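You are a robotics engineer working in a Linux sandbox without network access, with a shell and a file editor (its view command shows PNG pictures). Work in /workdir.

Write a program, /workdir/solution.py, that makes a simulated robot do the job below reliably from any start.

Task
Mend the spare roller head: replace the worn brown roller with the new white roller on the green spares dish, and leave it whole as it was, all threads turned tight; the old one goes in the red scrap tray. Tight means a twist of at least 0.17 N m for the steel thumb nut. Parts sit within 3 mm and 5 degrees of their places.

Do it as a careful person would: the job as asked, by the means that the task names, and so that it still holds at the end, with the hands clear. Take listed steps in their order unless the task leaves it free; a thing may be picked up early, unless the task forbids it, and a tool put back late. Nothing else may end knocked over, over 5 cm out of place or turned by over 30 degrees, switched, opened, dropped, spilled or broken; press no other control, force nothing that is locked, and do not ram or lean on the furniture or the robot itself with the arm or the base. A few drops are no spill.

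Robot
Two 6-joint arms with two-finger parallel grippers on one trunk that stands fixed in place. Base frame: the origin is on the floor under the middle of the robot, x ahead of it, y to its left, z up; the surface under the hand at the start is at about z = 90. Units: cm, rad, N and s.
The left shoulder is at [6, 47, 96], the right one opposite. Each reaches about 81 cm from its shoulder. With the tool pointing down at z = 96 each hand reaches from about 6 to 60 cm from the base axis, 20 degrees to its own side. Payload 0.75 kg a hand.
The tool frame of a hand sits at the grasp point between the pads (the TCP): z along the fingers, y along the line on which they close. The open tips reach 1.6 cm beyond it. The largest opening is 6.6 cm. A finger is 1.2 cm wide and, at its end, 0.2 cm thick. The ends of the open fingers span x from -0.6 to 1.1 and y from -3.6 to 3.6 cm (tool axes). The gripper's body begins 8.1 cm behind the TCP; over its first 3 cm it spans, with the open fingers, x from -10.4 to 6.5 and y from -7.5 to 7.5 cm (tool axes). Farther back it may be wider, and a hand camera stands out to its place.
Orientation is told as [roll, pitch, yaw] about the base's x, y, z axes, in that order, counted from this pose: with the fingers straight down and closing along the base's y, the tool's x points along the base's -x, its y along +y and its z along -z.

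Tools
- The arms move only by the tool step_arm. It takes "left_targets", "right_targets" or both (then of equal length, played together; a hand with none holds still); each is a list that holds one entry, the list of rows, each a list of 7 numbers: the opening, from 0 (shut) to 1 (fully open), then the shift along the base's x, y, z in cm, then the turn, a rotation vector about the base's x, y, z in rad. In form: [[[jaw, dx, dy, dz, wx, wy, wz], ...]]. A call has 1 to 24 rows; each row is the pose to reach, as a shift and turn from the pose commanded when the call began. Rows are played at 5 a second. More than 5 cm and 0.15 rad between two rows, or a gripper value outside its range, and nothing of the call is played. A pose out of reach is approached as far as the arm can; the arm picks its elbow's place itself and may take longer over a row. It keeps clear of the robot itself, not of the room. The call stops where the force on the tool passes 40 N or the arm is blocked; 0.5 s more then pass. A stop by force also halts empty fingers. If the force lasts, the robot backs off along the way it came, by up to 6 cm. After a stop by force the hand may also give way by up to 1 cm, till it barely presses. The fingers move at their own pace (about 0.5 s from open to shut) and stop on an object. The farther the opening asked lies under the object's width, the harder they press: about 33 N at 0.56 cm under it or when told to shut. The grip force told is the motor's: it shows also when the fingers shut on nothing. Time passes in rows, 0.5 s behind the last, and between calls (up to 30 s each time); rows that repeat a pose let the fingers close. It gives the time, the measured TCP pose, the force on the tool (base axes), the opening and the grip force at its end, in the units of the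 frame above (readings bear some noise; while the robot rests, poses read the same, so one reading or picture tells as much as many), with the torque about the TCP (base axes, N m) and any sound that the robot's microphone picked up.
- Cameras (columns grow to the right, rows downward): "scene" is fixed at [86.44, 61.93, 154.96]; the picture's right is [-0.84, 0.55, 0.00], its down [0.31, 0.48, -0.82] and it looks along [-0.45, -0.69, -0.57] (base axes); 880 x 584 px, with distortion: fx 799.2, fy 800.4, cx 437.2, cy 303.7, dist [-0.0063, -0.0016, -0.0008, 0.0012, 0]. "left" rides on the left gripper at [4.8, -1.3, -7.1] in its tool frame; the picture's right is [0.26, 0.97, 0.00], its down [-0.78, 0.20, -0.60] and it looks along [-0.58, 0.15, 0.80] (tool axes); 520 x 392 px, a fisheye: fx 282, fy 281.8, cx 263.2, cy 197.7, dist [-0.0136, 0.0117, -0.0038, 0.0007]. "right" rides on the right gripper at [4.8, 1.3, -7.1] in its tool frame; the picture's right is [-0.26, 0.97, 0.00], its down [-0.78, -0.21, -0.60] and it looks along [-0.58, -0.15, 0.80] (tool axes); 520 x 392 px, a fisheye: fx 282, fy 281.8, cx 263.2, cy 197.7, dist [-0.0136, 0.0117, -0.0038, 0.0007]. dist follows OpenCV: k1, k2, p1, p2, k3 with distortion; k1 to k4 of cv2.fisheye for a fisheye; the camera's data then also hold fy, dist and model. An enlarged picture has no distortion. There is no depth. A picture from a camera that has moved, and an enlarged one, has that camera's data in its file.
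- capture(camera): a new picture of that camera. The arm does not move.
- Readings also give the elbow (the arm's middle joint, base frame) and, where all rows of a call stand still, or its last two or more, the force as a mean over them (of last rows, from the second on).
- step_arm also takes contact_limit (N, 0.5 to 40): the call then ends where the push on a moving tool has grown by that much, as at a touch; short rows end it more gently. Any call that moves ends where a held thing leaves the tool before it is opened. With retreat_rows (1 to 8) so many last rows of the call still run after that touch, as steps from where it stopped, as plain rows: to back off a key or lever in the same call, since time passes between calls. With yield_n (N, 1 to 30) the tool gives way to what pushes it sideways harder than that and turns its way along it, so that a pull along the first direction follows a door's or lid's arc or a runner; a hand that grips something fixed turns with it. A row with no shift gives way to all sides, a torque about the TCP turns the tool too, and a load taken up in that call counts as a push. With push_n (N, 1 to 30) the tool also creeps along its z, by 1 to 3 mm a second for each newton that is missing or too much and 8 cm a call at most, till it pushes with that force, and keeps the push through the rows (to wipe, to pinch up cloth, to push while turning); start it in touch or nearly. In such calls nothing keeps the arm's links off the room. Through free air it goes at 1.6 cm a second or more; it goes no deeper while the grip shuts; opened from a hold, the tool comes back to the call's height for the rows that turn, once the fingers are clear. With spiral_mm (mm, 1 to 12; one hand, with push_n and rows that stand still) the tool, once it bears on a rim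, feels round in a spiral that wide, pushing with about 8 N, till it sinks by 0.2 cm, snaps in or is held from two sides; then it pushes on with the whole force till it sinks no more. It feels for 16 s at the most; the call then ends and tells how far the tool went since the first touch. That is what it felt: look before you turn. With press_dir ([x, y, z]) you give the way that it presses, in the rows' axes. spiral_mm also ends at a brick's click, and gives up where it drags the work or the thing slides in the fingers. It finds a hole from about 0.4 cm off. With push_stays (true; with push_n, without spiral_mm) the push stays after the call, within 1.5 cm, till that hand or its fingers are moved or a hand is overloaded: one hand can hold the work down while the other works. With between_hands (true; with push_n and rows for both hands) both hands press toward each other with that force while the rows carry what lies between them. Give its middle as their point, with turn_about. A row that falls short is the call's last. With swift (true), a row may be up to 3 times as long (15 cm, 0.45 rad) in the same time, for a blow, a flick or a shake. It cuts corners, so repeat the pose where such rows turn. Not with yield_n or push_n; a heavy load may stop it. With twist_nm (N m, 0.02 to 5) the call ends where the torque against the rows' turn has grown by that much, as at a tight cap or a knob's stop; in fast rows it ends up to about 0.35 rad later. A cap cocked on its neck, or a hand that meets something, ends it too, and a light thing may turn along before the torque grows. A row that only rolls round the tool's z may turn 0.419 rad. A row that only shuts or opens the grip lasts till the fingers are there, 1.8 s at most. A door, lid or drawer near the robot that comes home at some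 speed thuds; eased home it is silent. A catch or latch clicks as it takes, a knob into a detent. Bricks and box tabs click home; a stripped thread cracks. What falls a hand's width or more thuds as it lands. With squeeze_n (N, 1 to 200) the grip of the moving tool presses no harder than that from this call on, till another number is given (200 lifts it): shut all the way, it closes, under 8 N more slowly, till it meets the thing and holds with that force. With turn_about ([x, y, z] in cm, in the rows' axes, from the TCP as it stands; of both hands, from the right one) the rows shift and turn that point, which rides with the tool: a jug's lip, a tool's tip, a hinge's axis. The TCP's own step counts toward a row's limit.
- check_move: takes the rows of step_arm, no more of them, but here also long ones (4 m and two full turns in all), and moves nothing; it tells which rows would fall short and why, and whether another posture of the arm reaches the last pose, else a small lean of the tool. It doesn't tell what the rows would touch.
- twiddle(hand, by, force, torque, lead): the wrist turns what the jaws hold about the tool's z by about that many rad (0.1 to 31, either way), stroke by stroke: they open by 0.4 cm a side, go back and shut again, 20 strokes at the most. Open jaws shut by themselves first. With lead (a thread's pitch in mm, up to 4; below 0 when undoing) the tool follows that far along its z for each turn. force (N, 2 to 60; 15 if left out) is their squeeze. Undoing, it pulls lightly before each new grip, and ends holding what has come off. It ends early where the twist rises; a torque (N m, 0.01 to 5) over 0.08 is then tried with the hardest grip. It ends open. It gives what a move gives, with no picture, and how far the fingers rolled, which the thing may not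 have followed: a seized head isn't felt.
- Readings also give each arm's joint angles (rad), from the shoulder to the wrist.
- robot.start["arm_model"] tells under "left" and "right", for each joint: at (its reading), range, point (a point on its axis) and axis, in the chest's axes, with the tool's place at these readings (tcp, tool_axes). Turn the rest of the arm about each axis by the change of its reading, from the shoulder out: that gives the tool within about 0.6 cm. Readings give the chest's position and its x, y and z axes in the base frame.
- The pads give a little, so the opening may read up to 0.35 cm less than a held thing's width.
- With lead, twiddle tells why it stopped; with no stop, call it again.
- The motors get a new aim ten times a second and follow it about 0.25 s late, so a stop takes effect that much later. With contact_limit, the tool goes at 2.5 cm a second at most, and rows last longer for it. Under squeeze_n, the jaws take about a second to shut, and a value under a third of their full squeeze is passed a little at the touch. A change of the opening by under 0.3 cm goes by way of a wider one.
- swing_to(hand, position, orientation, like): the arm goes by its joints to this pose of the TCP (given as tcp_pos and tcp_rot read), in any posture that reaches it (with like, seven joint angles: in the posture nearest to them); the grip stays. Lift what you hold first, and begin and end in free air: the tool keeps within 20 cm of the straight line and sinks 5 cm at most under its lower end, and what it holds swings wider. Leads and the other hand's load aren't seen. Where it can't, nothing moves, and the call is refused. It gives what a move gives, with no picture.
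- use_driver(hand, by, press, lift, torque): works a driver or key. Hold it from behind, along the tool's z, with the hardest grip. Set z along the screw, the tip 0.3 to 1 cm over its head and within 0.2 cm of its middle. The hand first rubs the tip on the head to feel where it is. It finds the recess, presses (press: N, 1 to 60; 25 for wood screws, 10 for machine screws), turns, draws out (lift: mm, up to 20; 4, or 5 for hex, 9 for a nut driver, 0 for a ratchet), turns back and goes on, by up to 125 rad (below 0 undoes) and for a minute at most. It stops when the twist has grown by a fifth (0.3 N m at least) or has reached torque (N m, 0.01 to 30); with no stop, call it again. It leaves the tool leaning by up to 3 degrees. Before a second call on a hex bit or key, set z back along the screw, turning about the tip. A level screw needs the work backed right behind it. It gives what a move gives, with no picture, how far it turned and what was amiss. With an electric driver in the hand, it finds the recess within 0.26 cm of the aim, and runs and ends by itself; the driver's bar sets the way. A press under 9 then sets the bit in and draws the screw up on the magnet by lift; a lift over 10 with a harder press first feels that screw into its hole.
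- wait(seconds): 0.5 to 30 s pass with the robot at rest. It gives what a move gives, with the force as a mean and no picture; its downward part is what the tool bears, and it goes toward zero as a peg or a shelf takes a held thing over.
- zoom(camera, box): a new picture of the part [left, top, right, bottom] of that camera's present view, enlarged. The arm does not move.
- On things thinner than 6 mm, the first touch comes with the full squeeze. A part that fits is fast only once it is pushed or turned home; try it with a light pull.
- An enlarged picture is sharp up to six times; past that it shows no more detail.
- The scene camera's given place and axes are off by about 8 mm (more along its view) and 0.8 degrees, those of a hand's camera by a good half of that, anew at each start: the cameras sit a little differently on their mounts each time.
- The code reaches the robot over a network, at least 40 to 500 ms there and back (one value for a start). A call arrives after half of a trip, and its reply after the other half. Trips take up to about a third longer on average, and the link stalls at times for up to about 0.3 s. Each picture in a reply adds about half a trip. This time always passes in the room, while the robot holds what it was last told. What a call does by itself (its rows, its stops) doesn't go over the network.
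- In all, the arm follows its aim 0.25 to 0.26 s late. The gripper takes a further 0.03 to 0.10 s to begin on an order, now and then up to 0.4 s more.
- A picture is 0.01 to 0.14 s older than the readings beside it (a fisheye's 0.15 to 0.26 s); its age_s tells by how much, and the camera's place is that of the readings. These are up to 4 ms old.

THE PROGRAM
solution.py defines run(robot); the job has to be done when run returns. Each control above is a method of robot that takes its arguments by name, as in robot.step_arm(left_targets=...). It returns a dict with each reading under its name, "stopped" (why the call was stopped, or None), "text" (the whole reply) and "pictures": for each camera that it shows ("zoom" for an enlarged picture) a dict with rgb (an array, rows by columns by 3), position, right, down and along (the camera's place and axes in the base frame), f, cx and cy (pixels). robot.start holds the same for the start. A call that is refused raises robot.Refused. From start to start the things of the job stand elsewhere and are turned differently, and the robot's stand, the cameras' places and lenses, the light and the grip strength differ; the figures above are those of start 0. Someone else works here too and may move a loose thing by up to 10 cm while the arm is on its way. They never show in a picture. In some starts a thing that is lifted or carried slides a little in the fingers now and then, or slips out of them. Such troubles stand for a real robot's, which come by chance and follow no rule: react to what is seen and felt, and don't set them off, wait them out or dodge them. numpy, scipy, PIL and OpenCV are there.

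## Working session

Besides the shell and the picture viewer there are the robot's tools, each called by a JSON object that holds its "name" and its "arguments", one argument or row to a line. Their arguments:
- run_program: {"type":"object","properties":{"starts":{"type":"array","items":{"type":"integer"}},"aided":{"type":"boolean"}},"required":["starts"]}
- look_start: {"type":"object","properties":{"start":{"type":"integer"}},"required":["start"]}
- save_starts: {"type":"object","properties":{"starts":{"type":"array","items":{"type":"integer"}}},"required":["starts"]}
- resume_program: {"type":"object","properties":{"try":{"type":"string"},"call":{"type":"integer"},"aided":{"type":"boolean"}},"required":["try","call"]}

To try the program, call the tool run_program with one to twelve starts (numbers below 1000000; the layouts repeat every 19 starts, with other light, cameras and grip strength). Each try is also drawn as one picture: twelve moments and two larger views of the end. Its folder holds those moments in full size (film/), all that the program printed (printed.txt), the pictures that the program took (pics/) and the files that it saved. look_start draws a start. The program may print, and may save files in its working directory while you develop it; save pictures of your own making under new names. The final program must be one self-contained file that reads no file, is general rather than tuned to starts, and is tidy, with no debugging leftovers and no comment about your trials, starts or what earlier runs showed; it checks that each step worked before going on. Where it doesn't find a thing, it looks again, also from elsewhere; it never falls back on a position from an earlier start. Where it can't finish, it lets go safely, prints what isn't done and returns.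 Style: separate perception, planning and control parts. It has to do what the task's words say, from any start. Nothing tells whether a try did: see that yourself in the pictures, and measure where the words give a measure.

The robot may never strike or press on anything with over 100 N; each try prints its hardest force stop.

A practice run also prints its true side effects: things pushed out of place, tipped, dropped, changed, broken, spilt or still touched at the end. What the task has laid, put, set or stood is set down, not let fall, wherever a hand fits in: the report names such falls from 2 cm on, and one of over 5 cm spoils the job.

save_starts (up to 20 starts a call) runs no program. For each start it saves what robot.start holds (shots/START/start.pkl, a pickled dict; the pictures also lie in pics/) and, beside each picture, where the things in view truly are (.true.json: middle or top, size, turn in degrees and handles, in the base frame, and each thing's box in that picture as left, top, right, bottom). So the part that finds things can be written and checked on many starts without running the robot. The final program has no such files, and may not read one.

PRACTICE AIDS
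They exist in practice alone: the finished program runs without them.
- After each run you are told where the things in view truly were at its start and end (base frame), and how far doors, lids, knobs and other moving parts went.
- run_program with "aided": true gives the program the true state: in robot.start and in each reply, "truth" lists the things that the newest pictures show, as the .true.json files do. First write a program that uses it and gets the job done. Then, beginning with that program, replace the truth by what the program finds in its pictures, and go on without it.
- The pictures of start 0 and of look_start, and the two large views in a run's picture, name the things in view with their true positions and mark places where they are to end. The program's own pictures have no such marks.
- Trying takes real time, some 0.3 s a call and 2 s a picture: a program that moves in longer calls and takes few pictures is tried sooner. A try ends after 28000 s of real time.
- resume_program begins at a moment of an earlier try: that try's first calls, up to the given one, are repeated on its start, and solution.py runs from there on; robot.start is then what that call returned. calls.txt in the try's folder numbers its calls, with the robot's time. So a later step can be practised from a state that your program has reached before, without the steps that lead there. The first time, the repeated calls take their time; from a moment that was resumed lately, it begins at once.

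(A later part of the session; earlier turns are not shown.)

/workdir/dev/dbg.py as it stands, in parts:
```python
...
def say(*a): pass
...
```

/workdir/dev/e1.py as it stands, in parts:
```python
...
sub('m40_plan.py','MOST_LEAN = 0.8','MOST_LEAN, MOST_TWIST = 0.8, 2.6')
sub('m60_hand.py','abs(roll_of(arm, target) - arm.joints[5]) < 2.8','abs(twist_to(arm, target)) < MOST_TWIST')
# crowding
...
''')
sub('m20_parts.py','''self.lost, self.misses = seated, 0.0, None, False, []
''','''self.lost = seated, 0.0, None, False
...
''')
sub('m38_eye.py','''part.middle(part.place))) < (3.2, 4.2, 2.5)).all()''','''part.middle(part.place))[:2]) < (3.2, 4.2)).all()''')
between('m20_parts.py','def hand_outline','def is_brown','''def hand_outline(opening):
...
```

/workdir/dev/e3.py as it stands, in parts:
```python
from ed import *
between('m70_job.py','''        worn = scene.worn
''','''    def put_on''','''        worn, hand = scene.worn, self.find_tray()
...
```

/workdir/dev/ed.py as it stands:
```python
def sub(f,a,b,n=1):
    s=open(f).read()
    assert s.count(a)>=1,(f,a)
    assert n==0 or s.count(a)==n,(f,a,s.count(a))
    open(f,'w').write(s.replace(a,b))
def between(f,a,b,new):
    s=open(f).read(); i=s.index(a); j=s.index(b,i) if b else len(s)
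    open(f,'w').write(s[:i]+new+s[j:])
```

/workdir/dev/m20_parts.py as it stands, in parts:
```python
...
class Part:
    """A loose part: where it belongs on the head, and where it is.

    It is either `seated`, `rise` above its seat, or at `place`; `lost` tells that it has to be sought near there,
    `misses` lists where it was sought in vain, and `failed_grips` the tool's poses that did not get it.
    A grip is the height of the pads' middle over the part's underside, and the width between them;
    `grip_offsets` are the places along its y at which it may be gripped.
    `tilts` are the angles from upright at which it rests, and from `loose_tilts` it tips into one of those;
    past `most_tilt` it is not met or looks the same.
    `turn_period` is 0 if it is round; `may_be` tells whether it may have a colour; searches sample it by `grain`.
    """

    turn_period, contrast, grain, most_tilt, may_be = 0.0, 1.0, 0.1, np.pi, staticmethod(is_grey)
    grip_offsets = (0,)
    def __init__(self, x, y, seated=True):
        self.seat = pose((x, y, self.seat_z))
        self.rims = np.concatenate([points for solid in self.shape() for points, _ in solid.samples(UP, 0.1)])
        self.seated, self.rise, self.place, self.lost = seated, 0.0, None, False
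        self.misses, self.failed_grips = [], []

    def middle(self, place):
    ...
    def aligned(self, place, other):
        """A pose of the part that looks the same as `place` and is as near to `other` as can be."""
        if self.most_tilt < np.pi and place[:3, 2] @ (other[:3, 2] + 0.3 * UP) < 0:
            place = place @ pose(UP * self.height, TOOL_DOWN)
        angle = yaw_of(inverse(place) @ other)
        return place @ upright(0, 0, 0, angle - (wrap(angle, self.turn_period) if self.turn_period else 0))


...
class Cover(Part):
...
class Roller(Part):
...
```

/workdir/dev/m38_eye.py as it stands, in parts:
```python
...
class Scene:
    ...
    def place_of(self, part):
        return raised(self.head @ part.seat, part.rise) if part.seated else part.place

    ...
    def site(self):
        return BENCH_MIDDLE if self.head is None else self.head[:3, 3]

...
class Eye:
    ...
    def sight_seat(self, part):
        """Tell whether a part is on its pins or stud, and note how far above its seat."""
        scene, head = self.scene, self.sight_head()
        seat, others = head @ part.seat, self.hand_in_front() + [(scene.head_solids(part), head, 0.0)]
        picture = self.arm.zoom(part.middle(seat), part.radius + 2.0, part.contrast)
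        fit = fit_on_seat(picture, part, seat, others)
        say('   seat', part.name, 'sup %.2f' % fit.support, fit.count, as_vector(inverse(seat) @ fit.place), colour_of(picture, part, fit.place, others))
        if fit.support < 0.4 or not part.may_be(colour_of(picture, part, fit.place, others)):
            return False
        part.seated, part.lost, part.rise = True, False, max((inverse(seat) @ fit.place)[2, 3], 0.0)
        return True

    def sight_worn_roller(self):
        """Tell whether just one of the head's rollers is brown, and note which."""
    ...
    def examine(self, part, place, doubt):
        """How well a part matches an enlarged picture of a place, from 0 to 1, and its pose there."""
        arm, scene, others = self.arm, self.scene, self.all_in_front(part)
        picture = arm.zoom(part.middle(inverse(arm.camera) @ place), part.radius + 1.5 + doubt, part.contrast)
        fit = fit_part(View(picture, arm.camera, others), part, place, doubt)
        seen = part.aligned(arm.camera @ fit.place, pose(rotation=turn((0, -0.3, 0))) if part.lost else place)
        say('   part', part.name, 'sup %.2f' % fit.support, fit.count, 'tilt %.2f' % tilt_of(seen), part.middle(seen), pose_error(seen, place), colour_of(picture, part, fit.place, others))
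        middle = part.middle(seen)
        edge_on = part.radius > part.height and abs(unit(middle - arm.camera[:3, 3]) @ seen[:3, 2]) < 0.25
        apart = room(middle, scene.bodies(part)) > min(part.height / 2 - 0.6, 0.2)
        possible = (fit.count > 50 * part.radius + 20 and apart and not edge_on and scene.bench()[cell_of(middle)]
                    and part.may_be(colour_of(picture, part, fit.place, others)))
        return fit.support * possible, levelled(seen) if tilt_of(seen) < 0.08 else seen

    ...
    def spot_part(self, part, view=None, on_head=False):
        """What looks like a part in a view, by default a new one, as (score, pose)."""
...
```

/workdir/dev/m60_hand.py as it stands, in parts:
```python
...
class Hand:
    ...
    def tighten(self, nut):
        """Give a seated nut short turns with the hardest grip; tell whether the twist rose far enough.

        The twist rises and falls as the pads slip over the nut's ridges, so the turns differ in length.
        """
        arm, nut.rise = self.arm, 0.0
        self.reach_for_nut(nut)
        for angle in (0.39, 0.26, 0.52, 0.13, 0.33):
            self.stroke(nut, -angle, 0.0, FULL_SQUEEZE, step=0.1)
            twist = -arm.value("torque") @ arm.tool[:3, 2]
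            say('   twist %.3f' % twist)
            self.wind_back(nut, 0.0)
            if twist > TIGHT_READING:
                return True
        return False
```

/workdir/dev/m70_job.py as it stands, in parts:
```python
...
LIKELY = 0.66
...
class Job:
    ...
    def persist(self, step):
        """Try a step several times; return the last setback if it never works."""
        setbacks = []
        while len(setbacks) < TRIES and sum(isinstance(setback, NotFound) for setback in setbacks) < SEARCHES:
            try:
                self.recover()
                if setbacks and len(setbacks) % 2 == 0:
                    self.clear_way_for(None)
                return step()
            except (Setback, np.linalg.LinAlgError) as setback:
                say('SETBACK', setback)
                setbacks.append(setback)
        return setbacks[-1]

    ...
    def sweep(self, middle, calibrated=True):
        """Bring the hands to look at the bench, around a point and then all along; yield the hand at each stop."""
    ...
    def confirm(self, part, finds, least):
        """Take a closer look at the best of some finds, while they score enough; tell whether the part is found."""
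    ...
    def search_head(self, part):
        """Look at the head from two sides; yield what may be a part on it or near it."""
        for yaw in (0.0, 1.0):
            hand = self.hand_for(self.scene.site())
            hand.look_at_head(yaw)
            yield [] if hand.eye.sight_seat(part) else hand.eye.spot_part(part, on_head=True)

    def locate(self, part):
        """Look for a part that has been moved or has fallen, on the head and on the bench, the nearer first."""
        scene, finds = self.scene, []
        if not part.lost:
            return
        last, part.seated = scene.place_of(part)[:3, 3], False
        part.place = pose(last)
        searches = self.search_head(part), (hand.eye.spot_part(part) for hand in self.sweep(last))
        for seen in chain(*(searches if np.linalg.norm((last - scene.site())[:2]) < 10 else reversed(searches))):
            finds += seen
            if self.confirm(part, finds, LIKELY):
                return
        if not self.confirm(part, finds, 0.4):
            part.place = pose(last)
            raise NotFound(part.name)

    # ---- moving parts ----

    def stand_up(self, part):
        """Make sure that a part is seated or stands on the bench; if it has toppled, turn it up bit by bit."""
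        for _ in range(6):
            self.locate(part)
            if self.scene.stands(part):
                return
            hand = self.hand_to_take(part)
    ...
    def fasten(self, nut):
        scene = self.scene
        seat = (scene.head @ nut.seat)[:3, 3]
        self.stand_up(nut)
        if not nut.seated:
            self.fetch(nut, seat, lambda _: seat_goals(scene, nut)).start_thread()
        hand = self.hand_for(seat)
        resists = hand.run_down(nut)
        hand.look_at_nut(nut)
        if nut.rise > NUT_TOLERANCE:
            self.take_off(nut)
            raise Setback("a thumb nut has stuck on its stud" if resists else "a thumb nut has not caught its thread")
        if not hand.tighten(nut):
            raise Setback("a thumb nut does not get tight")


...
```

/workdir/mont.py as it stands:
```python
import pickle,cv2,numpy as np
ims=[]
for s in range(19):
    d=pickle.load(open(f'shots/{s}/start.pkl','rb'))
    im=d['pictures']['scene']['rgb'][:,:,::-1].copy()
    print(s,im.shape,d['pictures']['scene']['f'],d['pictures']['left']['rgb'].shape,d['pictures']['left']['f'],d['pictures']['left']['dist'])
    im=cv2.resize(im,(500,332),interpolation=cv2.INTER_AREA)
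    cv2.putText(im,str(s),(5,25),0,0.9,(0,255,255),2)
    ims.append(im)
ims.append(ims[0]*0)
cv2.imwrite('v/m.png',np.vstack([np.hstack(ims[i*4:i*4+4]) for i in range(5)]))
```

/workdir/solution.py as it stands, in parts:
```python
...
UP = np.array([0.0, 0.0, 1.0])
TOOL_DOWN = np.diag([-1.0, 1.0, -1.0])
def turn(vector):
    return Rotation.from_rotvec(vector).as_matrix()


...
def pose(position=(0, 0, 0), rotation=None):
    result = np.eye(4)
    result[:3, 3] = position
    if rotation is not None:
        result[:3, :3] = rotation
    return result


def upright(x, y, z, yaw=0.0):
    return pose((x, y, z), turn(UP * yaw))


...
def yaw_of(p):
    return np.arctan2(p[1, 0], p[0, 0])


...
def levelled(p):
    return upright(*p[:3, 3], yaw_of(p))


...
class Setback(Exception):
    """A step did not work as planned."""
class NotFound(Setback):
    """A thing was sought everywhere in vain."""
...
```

View /workdir/runs/037_start43/film.png

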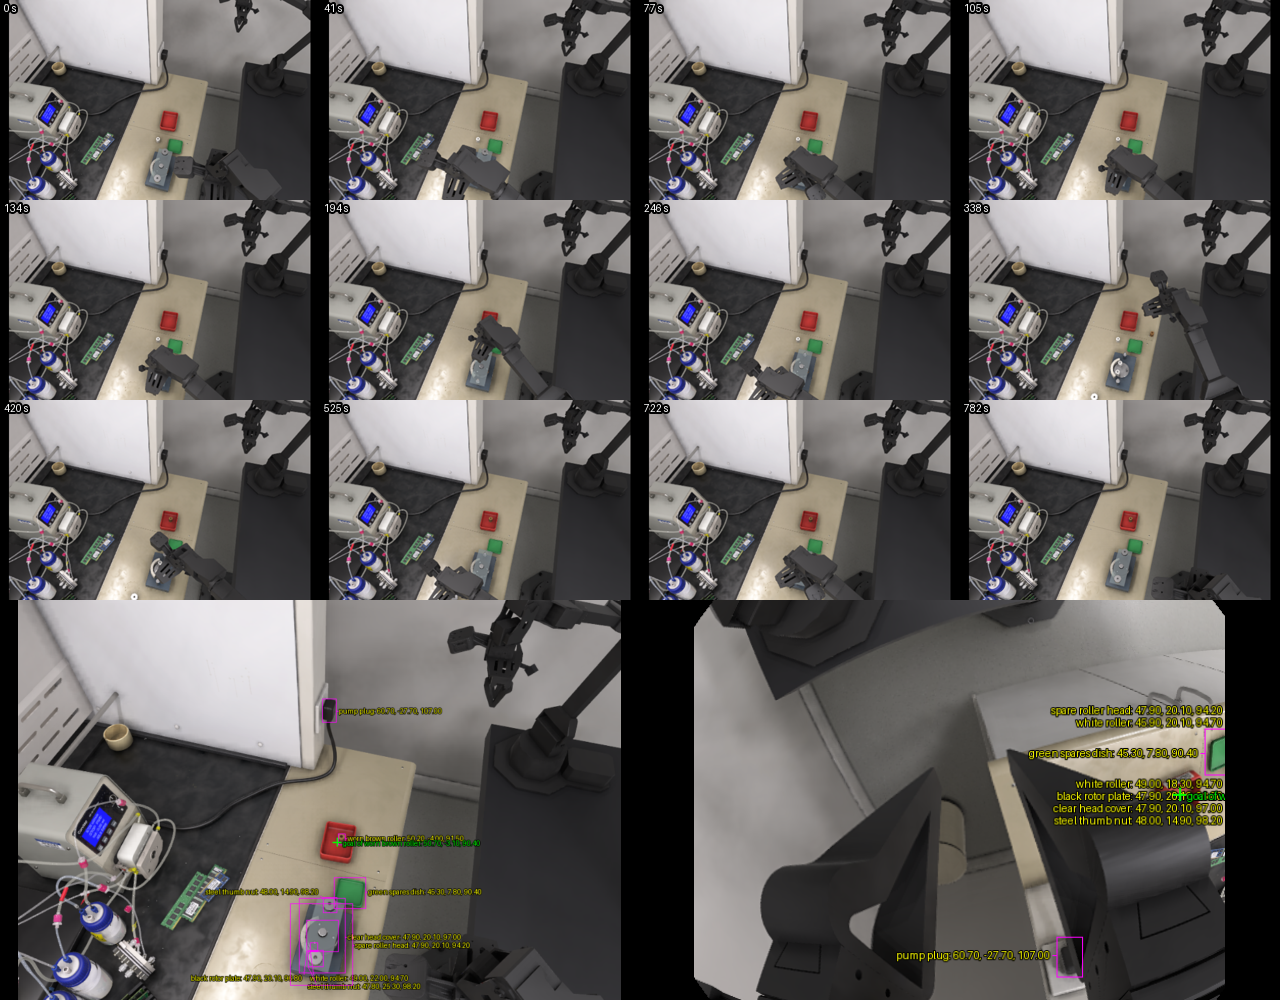

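```bash
cd /workdir; grep -v step_arm runs/037_start43/calls.txt | awk '{printf "%s:%d%s ",$1,$2,substr($4,1,1)}'; echo; ls runs/037_start43/pics | grep png | tr '\n' ' ' | cut -c1-2200; cat dev/mont.py
```

```text
1:1s 2:2s 4:4c 6:19c 8:22z 10:25c 12:28c 14:29c 15:35z 17:37c 19:39c 21:41c 23:44c 25:47c 27:50z 29:53c 30:53z 62:141z 64:144c 65:145z 72:153z 74:156c 75:157z 106:241z 108:246c 109:246z 115:253z 117:257c 124:265z 127:272c 128:272z 134:279z 136:284c 140:288z 142:293c 143:293z 149:300z 151:303c 152:303z 154:305c 156:310c 167:322z 170:329c 171:329z 176:335z 178:339s 180:341c 182:343z 184:344z 186:346z 188:349c 190:351c 192:356z 199:365z 201:369c 202:369z 207:375z 209:379s 211:383z 213:385z 221:394z 223:398c 224:399z 232:416z 235:420c 236:420z 238:424z 242:429z 244:434c 245:434z 249:442z 252:445c 253:445z 255:449z 257:456c 258:457z 260:465z 262:472z 264:479z 269:491z 272:499c 273:499z 282:513z 285:515c 286:516z 288:522z 293:529z 295:533c 296:534z 309:554c 310:554z 345:645s 347:647c 348:647z 357:659z 362:665z 364:668c 365:669z 375:686c 376:686z 405:769s 407:770c 408:770z 414:779c 415:780z 416:782s 
000_left.png 000_right.png 000_scene.png 004_left.png 007_left.png 009_zoom.png 012_left.png 014_left.png 016_left.png 017_zoom.png 020_left.png 022_left.png 025_left.png 027_left.png 030_left.png 032_zoom.png 035_left.png 036_zoom.png 080_zoom.png 083_left.png 084_zoom.png 092_zoom.png 094_left.png 095_zoom.png 133_zoom.png 136_left.png 137_zoom.png 143_zoom.png 145_left.png 153_zoom.png 156_left.png 157_zoom.png 164_zoom.png 166_left.png 171_zoom.png 173_left.png 174_zoom.png 180_zoom.png 182_left.png 183_zoom.png 186_left.png 188_left.png 200_zoom.png 203_left.png 204_zoom.png 209_zoom.png 214_right.png 216_zoom.png 218_zoom.png 220_zoom.png 222_right.png 224_right.png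 227_zoom.png 234_zoom.png 236_right.png 237_zoom.png 243_zoom.png 247_zoom.png 249_zoom.png 257_zoom.png 260_left.png 261_zoom.png 269_zoom.png 273_left.png 274_zoom.png 276_zoom.png 280_zoom.png 282_left.png 283_zoom.png 287_zoom.png 291_left.png 292_zoom.png 294_zoom.png 296_left.png 297_zoom.png 299_zoom.png 302_zoom.png 304_zoom.png 309_zoom.png 313_left.png 314_zoom.png 323_zoom.png 326_left.png 327_zoom.png 329_zoom.png 335_zoom.png 337_left.png 338_zoom.png 352_left.png 353_zoom.png 392_left.png 393_zoom.png 403_zoom.png 408_zoom.png 410_left.png 411_zoom.png 422_left.png 423_zoom.png 456_left.png 457_zoom.png 463_left.png 464_zoom.png 
import sys,cv2,numpy as np
# mont.py out ncols width files...
out,n,w=sys.argv[1],int(sys.argv[2]),int(sys.argv[3])
ims=[]
for f in sys.argv[4:]:
    im=cv2.imread(f); h=int(im.shape[0]*w/im.shape[1]); im=cv2.resize(im,(w,h),interpolation=cv2.INTER_AREA if w<im.shape[1] else cv2.INTER_CUBIC)
    cv2.putText(im,f.split('/')[-1][:-4],(3,14),0,0.5,(0,255,255),1); ims.append(im)
while len(ims)%n: ims.append(ims[0]*0)
rows=[]
for i in range(0,len(ims),n):
    H=max(x.shape[0] for x in ims[i:i+n])
    rows.append(np.hstack([np.pad(x,((0,H-x.shape[0]),(0,0),(0,0))) for x in ims[i:i+n]]))
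cv2.imwrite(out,np.vstack(rows))
```

```bash
cd /workdir/runs/037_start43/pics; python /workdir/dev/mont.py /workdir/v/a.png 5 290 145_left.png 153_zoom.png 156_left.png 157_zoom.png 164_zoom.png 294_zoom.png 296_left.png 297_zoom.png 299_zoom.png 302_zoom.png 304_zoom.png 309_zoom.png 313_left.png 314_zoom.png 323_zoom.png; python - <<'E'
import json,numpy as np
for n in '145_left 153_zoom 156_left 157_zoom 299_zoom 302_zoom 304_zoom 309_zoom 313_left 323_zoom'.split():
    d=json.load(open(n+'.json')); r=d['right']; print(n,np.round(d['position'],1),round(np.degrees(np.arctan2(r[1],r[0]))))
E
```

```text
145_left [ 47.2  25.  107.2] 13
153_zoom [ 47.   25.1 108. ] 12
156_left [ 50.7  42.9 101.4] 106
157_zoom [ 50.7  42.9 101.4] 106
299_zoom [ 54.2  49.8 110. ] 109
302_zoom [ 56.5  50.5 100.4] 106
304_zoom [ 55.9  50.5 100.2] 106
309_zoom [55.8 50.6 99.9] 106
313_left [ 48.9  15.6 108.7] -168
323_zoom [ 49.2  16.4 105.2] -168
```

View /workdir/v/a.png

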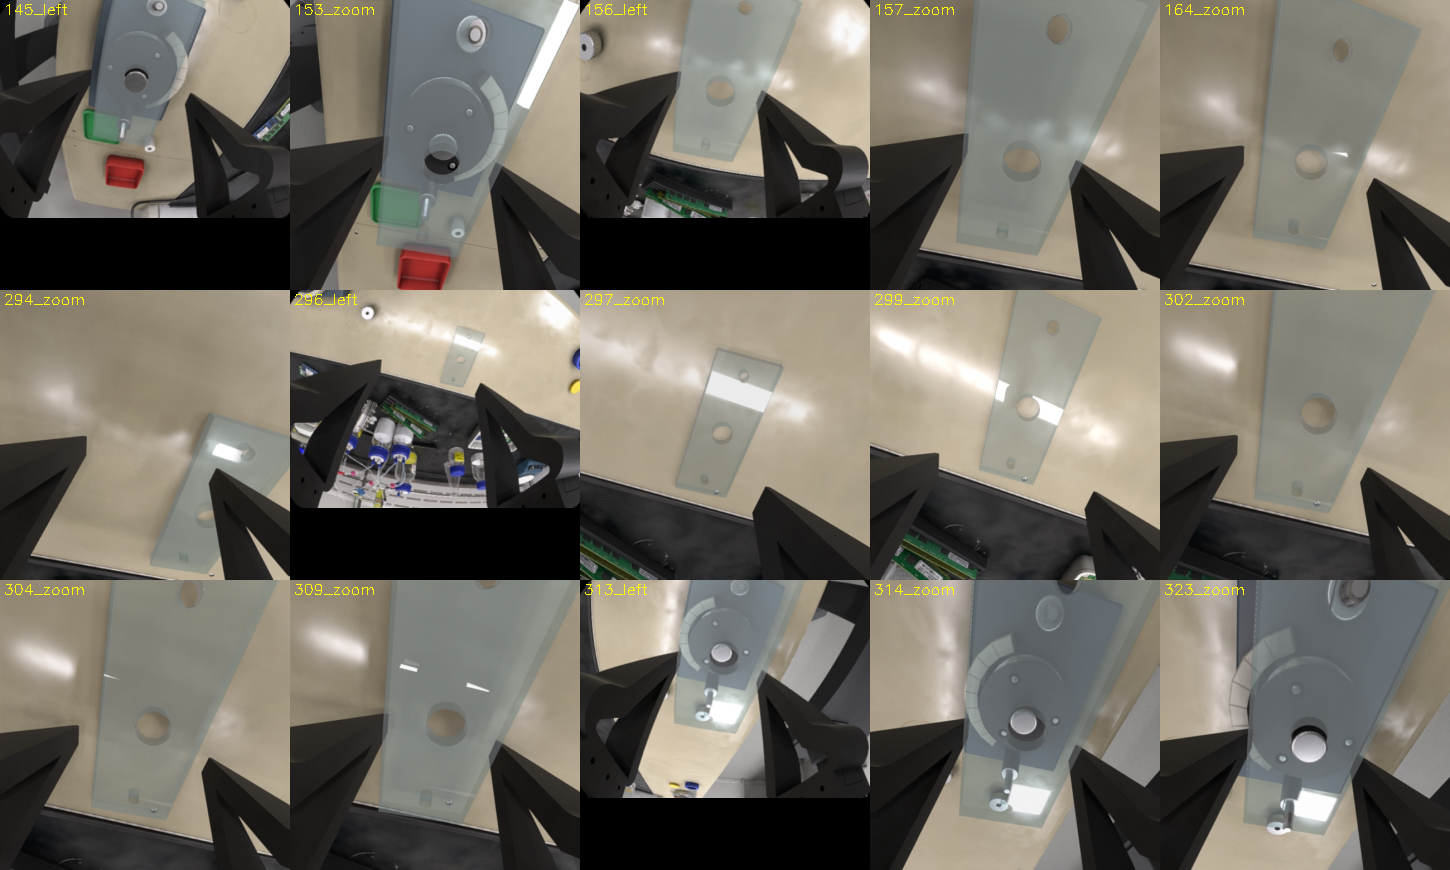

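```bash
cd /workdir/dev; cat > /tmp/e.py <<'E'
from ed import *
f='m20_parts.py'
sub(f,'''    It is either `seated`, `rise` above its seat, or at `place`; `lost` tells that it has to be sought near there,
    `misses` lists where it was sought in vain, and `failed_grips` the tool's poses that did not get it.
''','''    It is either `seated`, `rise` above its seat, or at `place`. If it is `lost`, it has to be sought near there,
    and is taken to have about the `heading` that it last had.
    `misses` lists where it was sought in vain, and `failed_grips` the tool's poses that did not get it.
''')
sub(f,'''        self.misses, self.failed_grips = [], []
''','''        self.heading, self.misses, self.failed_grips = 0.0, [], []
''')
sub('m38_eye.py','''        seen = part.aligned(arm.camera @ fit.place, pose(rotation=turn((0, -0.3, 0))) if part.lost else place)
''','''        as_before = pose(rotation=turn((0, -0.3, 0)) @ turn(UP * part.heading))
        seen = part.aligned(arm.camera @ fit.place, as_before if part.lost else place)
''')
f='m70_job.py'
between(f,'        last, part.seated = scene.place_of(part)','    # ---- moving parts','''        last = levelled(scene.place_of(part))
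        part.seated, part.place, part.heading = False, last, yaw_of(last)
        searches = self.search_head(part), (hand.eye.spot_part(part) for hand in self.sweep(last[:3, 3]))
        for seen in chain(*(searches if np.linalg.norm(last[:2, 3] - scene.site()[:2]) < 10 else reversed(searches))):
            finds += seen
            if self.confirm(part, finds, LIKELY):
                return
        if not self.confirm(part, finds, 0.4):
            part.place = last
            raise NotFound(part.name)

''')
sub(f,'''                say('SETBACK', setback)
''','''                say('SETBACK', setback)
                print(f"Setback: {setback}.")
''')
sub(f,'''        if not hand.tighten(nut):
            raise Setback("a thumb nut does not get tight")
''','''        print(f"A thumb nut is tight: the wrist read a twist of {hand.tighten(nut):.2f} N m.")
''')
f='m60_hand.py'
sub(f,'hardest grip; tell whether the twist rose far enough.','hardest grip until it is tight; return the twist that was read.')
sub(f,'''                return True
        return False
''','''                return twist
        raise Setback("a thumb nut does not get tight")
''')
sub('m70_job.py','''        print(f"A thumb nut is tight: the wrist read a twist of {hand.tighten(nut):.2f} N m.")
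''','''        twist = hand.tighten(nut)
        print(f"A thumb nut is tight: the wrist read a twist of {twist:.2f} N m.")
''')
E
PYTHONPATH=. python /tmp/e.py; python final.py; cat > /tmp/a.py <<'E'
exec(open('dbg.py').read())
c=Cover(0,0)
for h in (1.62,-1.7,3.0,0.2):
    ref=pose(rotation=turn((0,-0.3,0))@turn(UP*h))
    print(h,[round(yaw_of(c.aligned(p,ref)),2) for p in (upright(50,50,90,h+.1),upright(50,50,90,h+.1+np.pi),upright(50,50,90,h-.5+np.pi)@pose(UP*.9,TOOL_DOWN))])
r=Roller(0,0); ref=pose(rotation=turn((0,-0.3,0))@turn(UP*2.0))
print(r.aligned(pose((40,0,91),turn((0,1.57,0))),ref)[:3,2])
E
python /tmp/a.py; tail -45 ../solution.py
```

```text
local samples {'eye'}
undefined set()
2412 lines
1.62 [np.float64(1.72), np.float64(1.72), np.float64(1.12)]
-1.7 [np.float64(-1.6), np.float64(-1.6), np.float64(-2.2)]
3.0 [np.float64(3.1), np.float64(3.1), np.float64(2.5)]
0.2 [np.float64(0.3), np.float64(0.3), np.float64(-0.3)]
[-1.     0.    -0.001]
        raise Setback("no brown roller is to be seen in the head")

    def scrap(self):
        scene = self.scene
        if scene.worn is None:
            self.pick_out_worn_roller()
        worn, hand = scene.worn, self.find_tray()
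        if scene.in_tray(worn):
            hand.eye.sight_part(worn)
        self.locate(worn)
        if not scene.in_tray(worn):
            floor = apply(scene.tray, UP * TRAY_FLOOR)
            self.fetch(worn, floor, lambda arm: rest_goals(arm, worn, floor, worn.tilts)).put_in_tray()

    def put_on(self, part):
        scene = self.scene
        self.stand_up(part)
        if not part.seated or part.rise > SEAT_TOLERANCE:
            hand = self.fetch(part, (scene.head @ part.seat)[:3, 3] + UP * 2, lambda _: seat_goals(scene, part))
            hand.fit_on()
            if not hand.eye.sight_seat(part) or part.rise > SEAT_TOLERANCE:
                part.lost = True
                raise Setback(f"the {part.name} does not sit in its place")

    def fasten(self, nut):
        scene = self.scene
        seat = (scene.head @ nut.seat)[:3, 3]
        self.stand_up(nut)
        if not nut.seated:
            self.fetch(nut, seat, lambda _: seat_goals(scene, nut)).start_thread()
        hand = self.hand_for(seat)
        resists = hand.run_down(nut)
        hand.look_at_nut(nut)
        if nut.rise > NUT_TOLERANCE:
            self.take_off(nut)
            raise Setback("a thumb nut has stuck on its stud" if resists else "a thumb nut has not caught its thread")
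        twist = hand.tighten(nut)
        print(f"A thumb nut is tight: the wrist read a twist of {twist:.2f} N m.")


def run(robot):
    job = Job(robot)
    undone = job.work()
    job.finish()
    print("Not done: " + "; ".join(undone) if undone else "The roller head is mended.")
```

```bash
cd /workdir; cp solution.py dev/final_038.py
```

```text
(no output)
```

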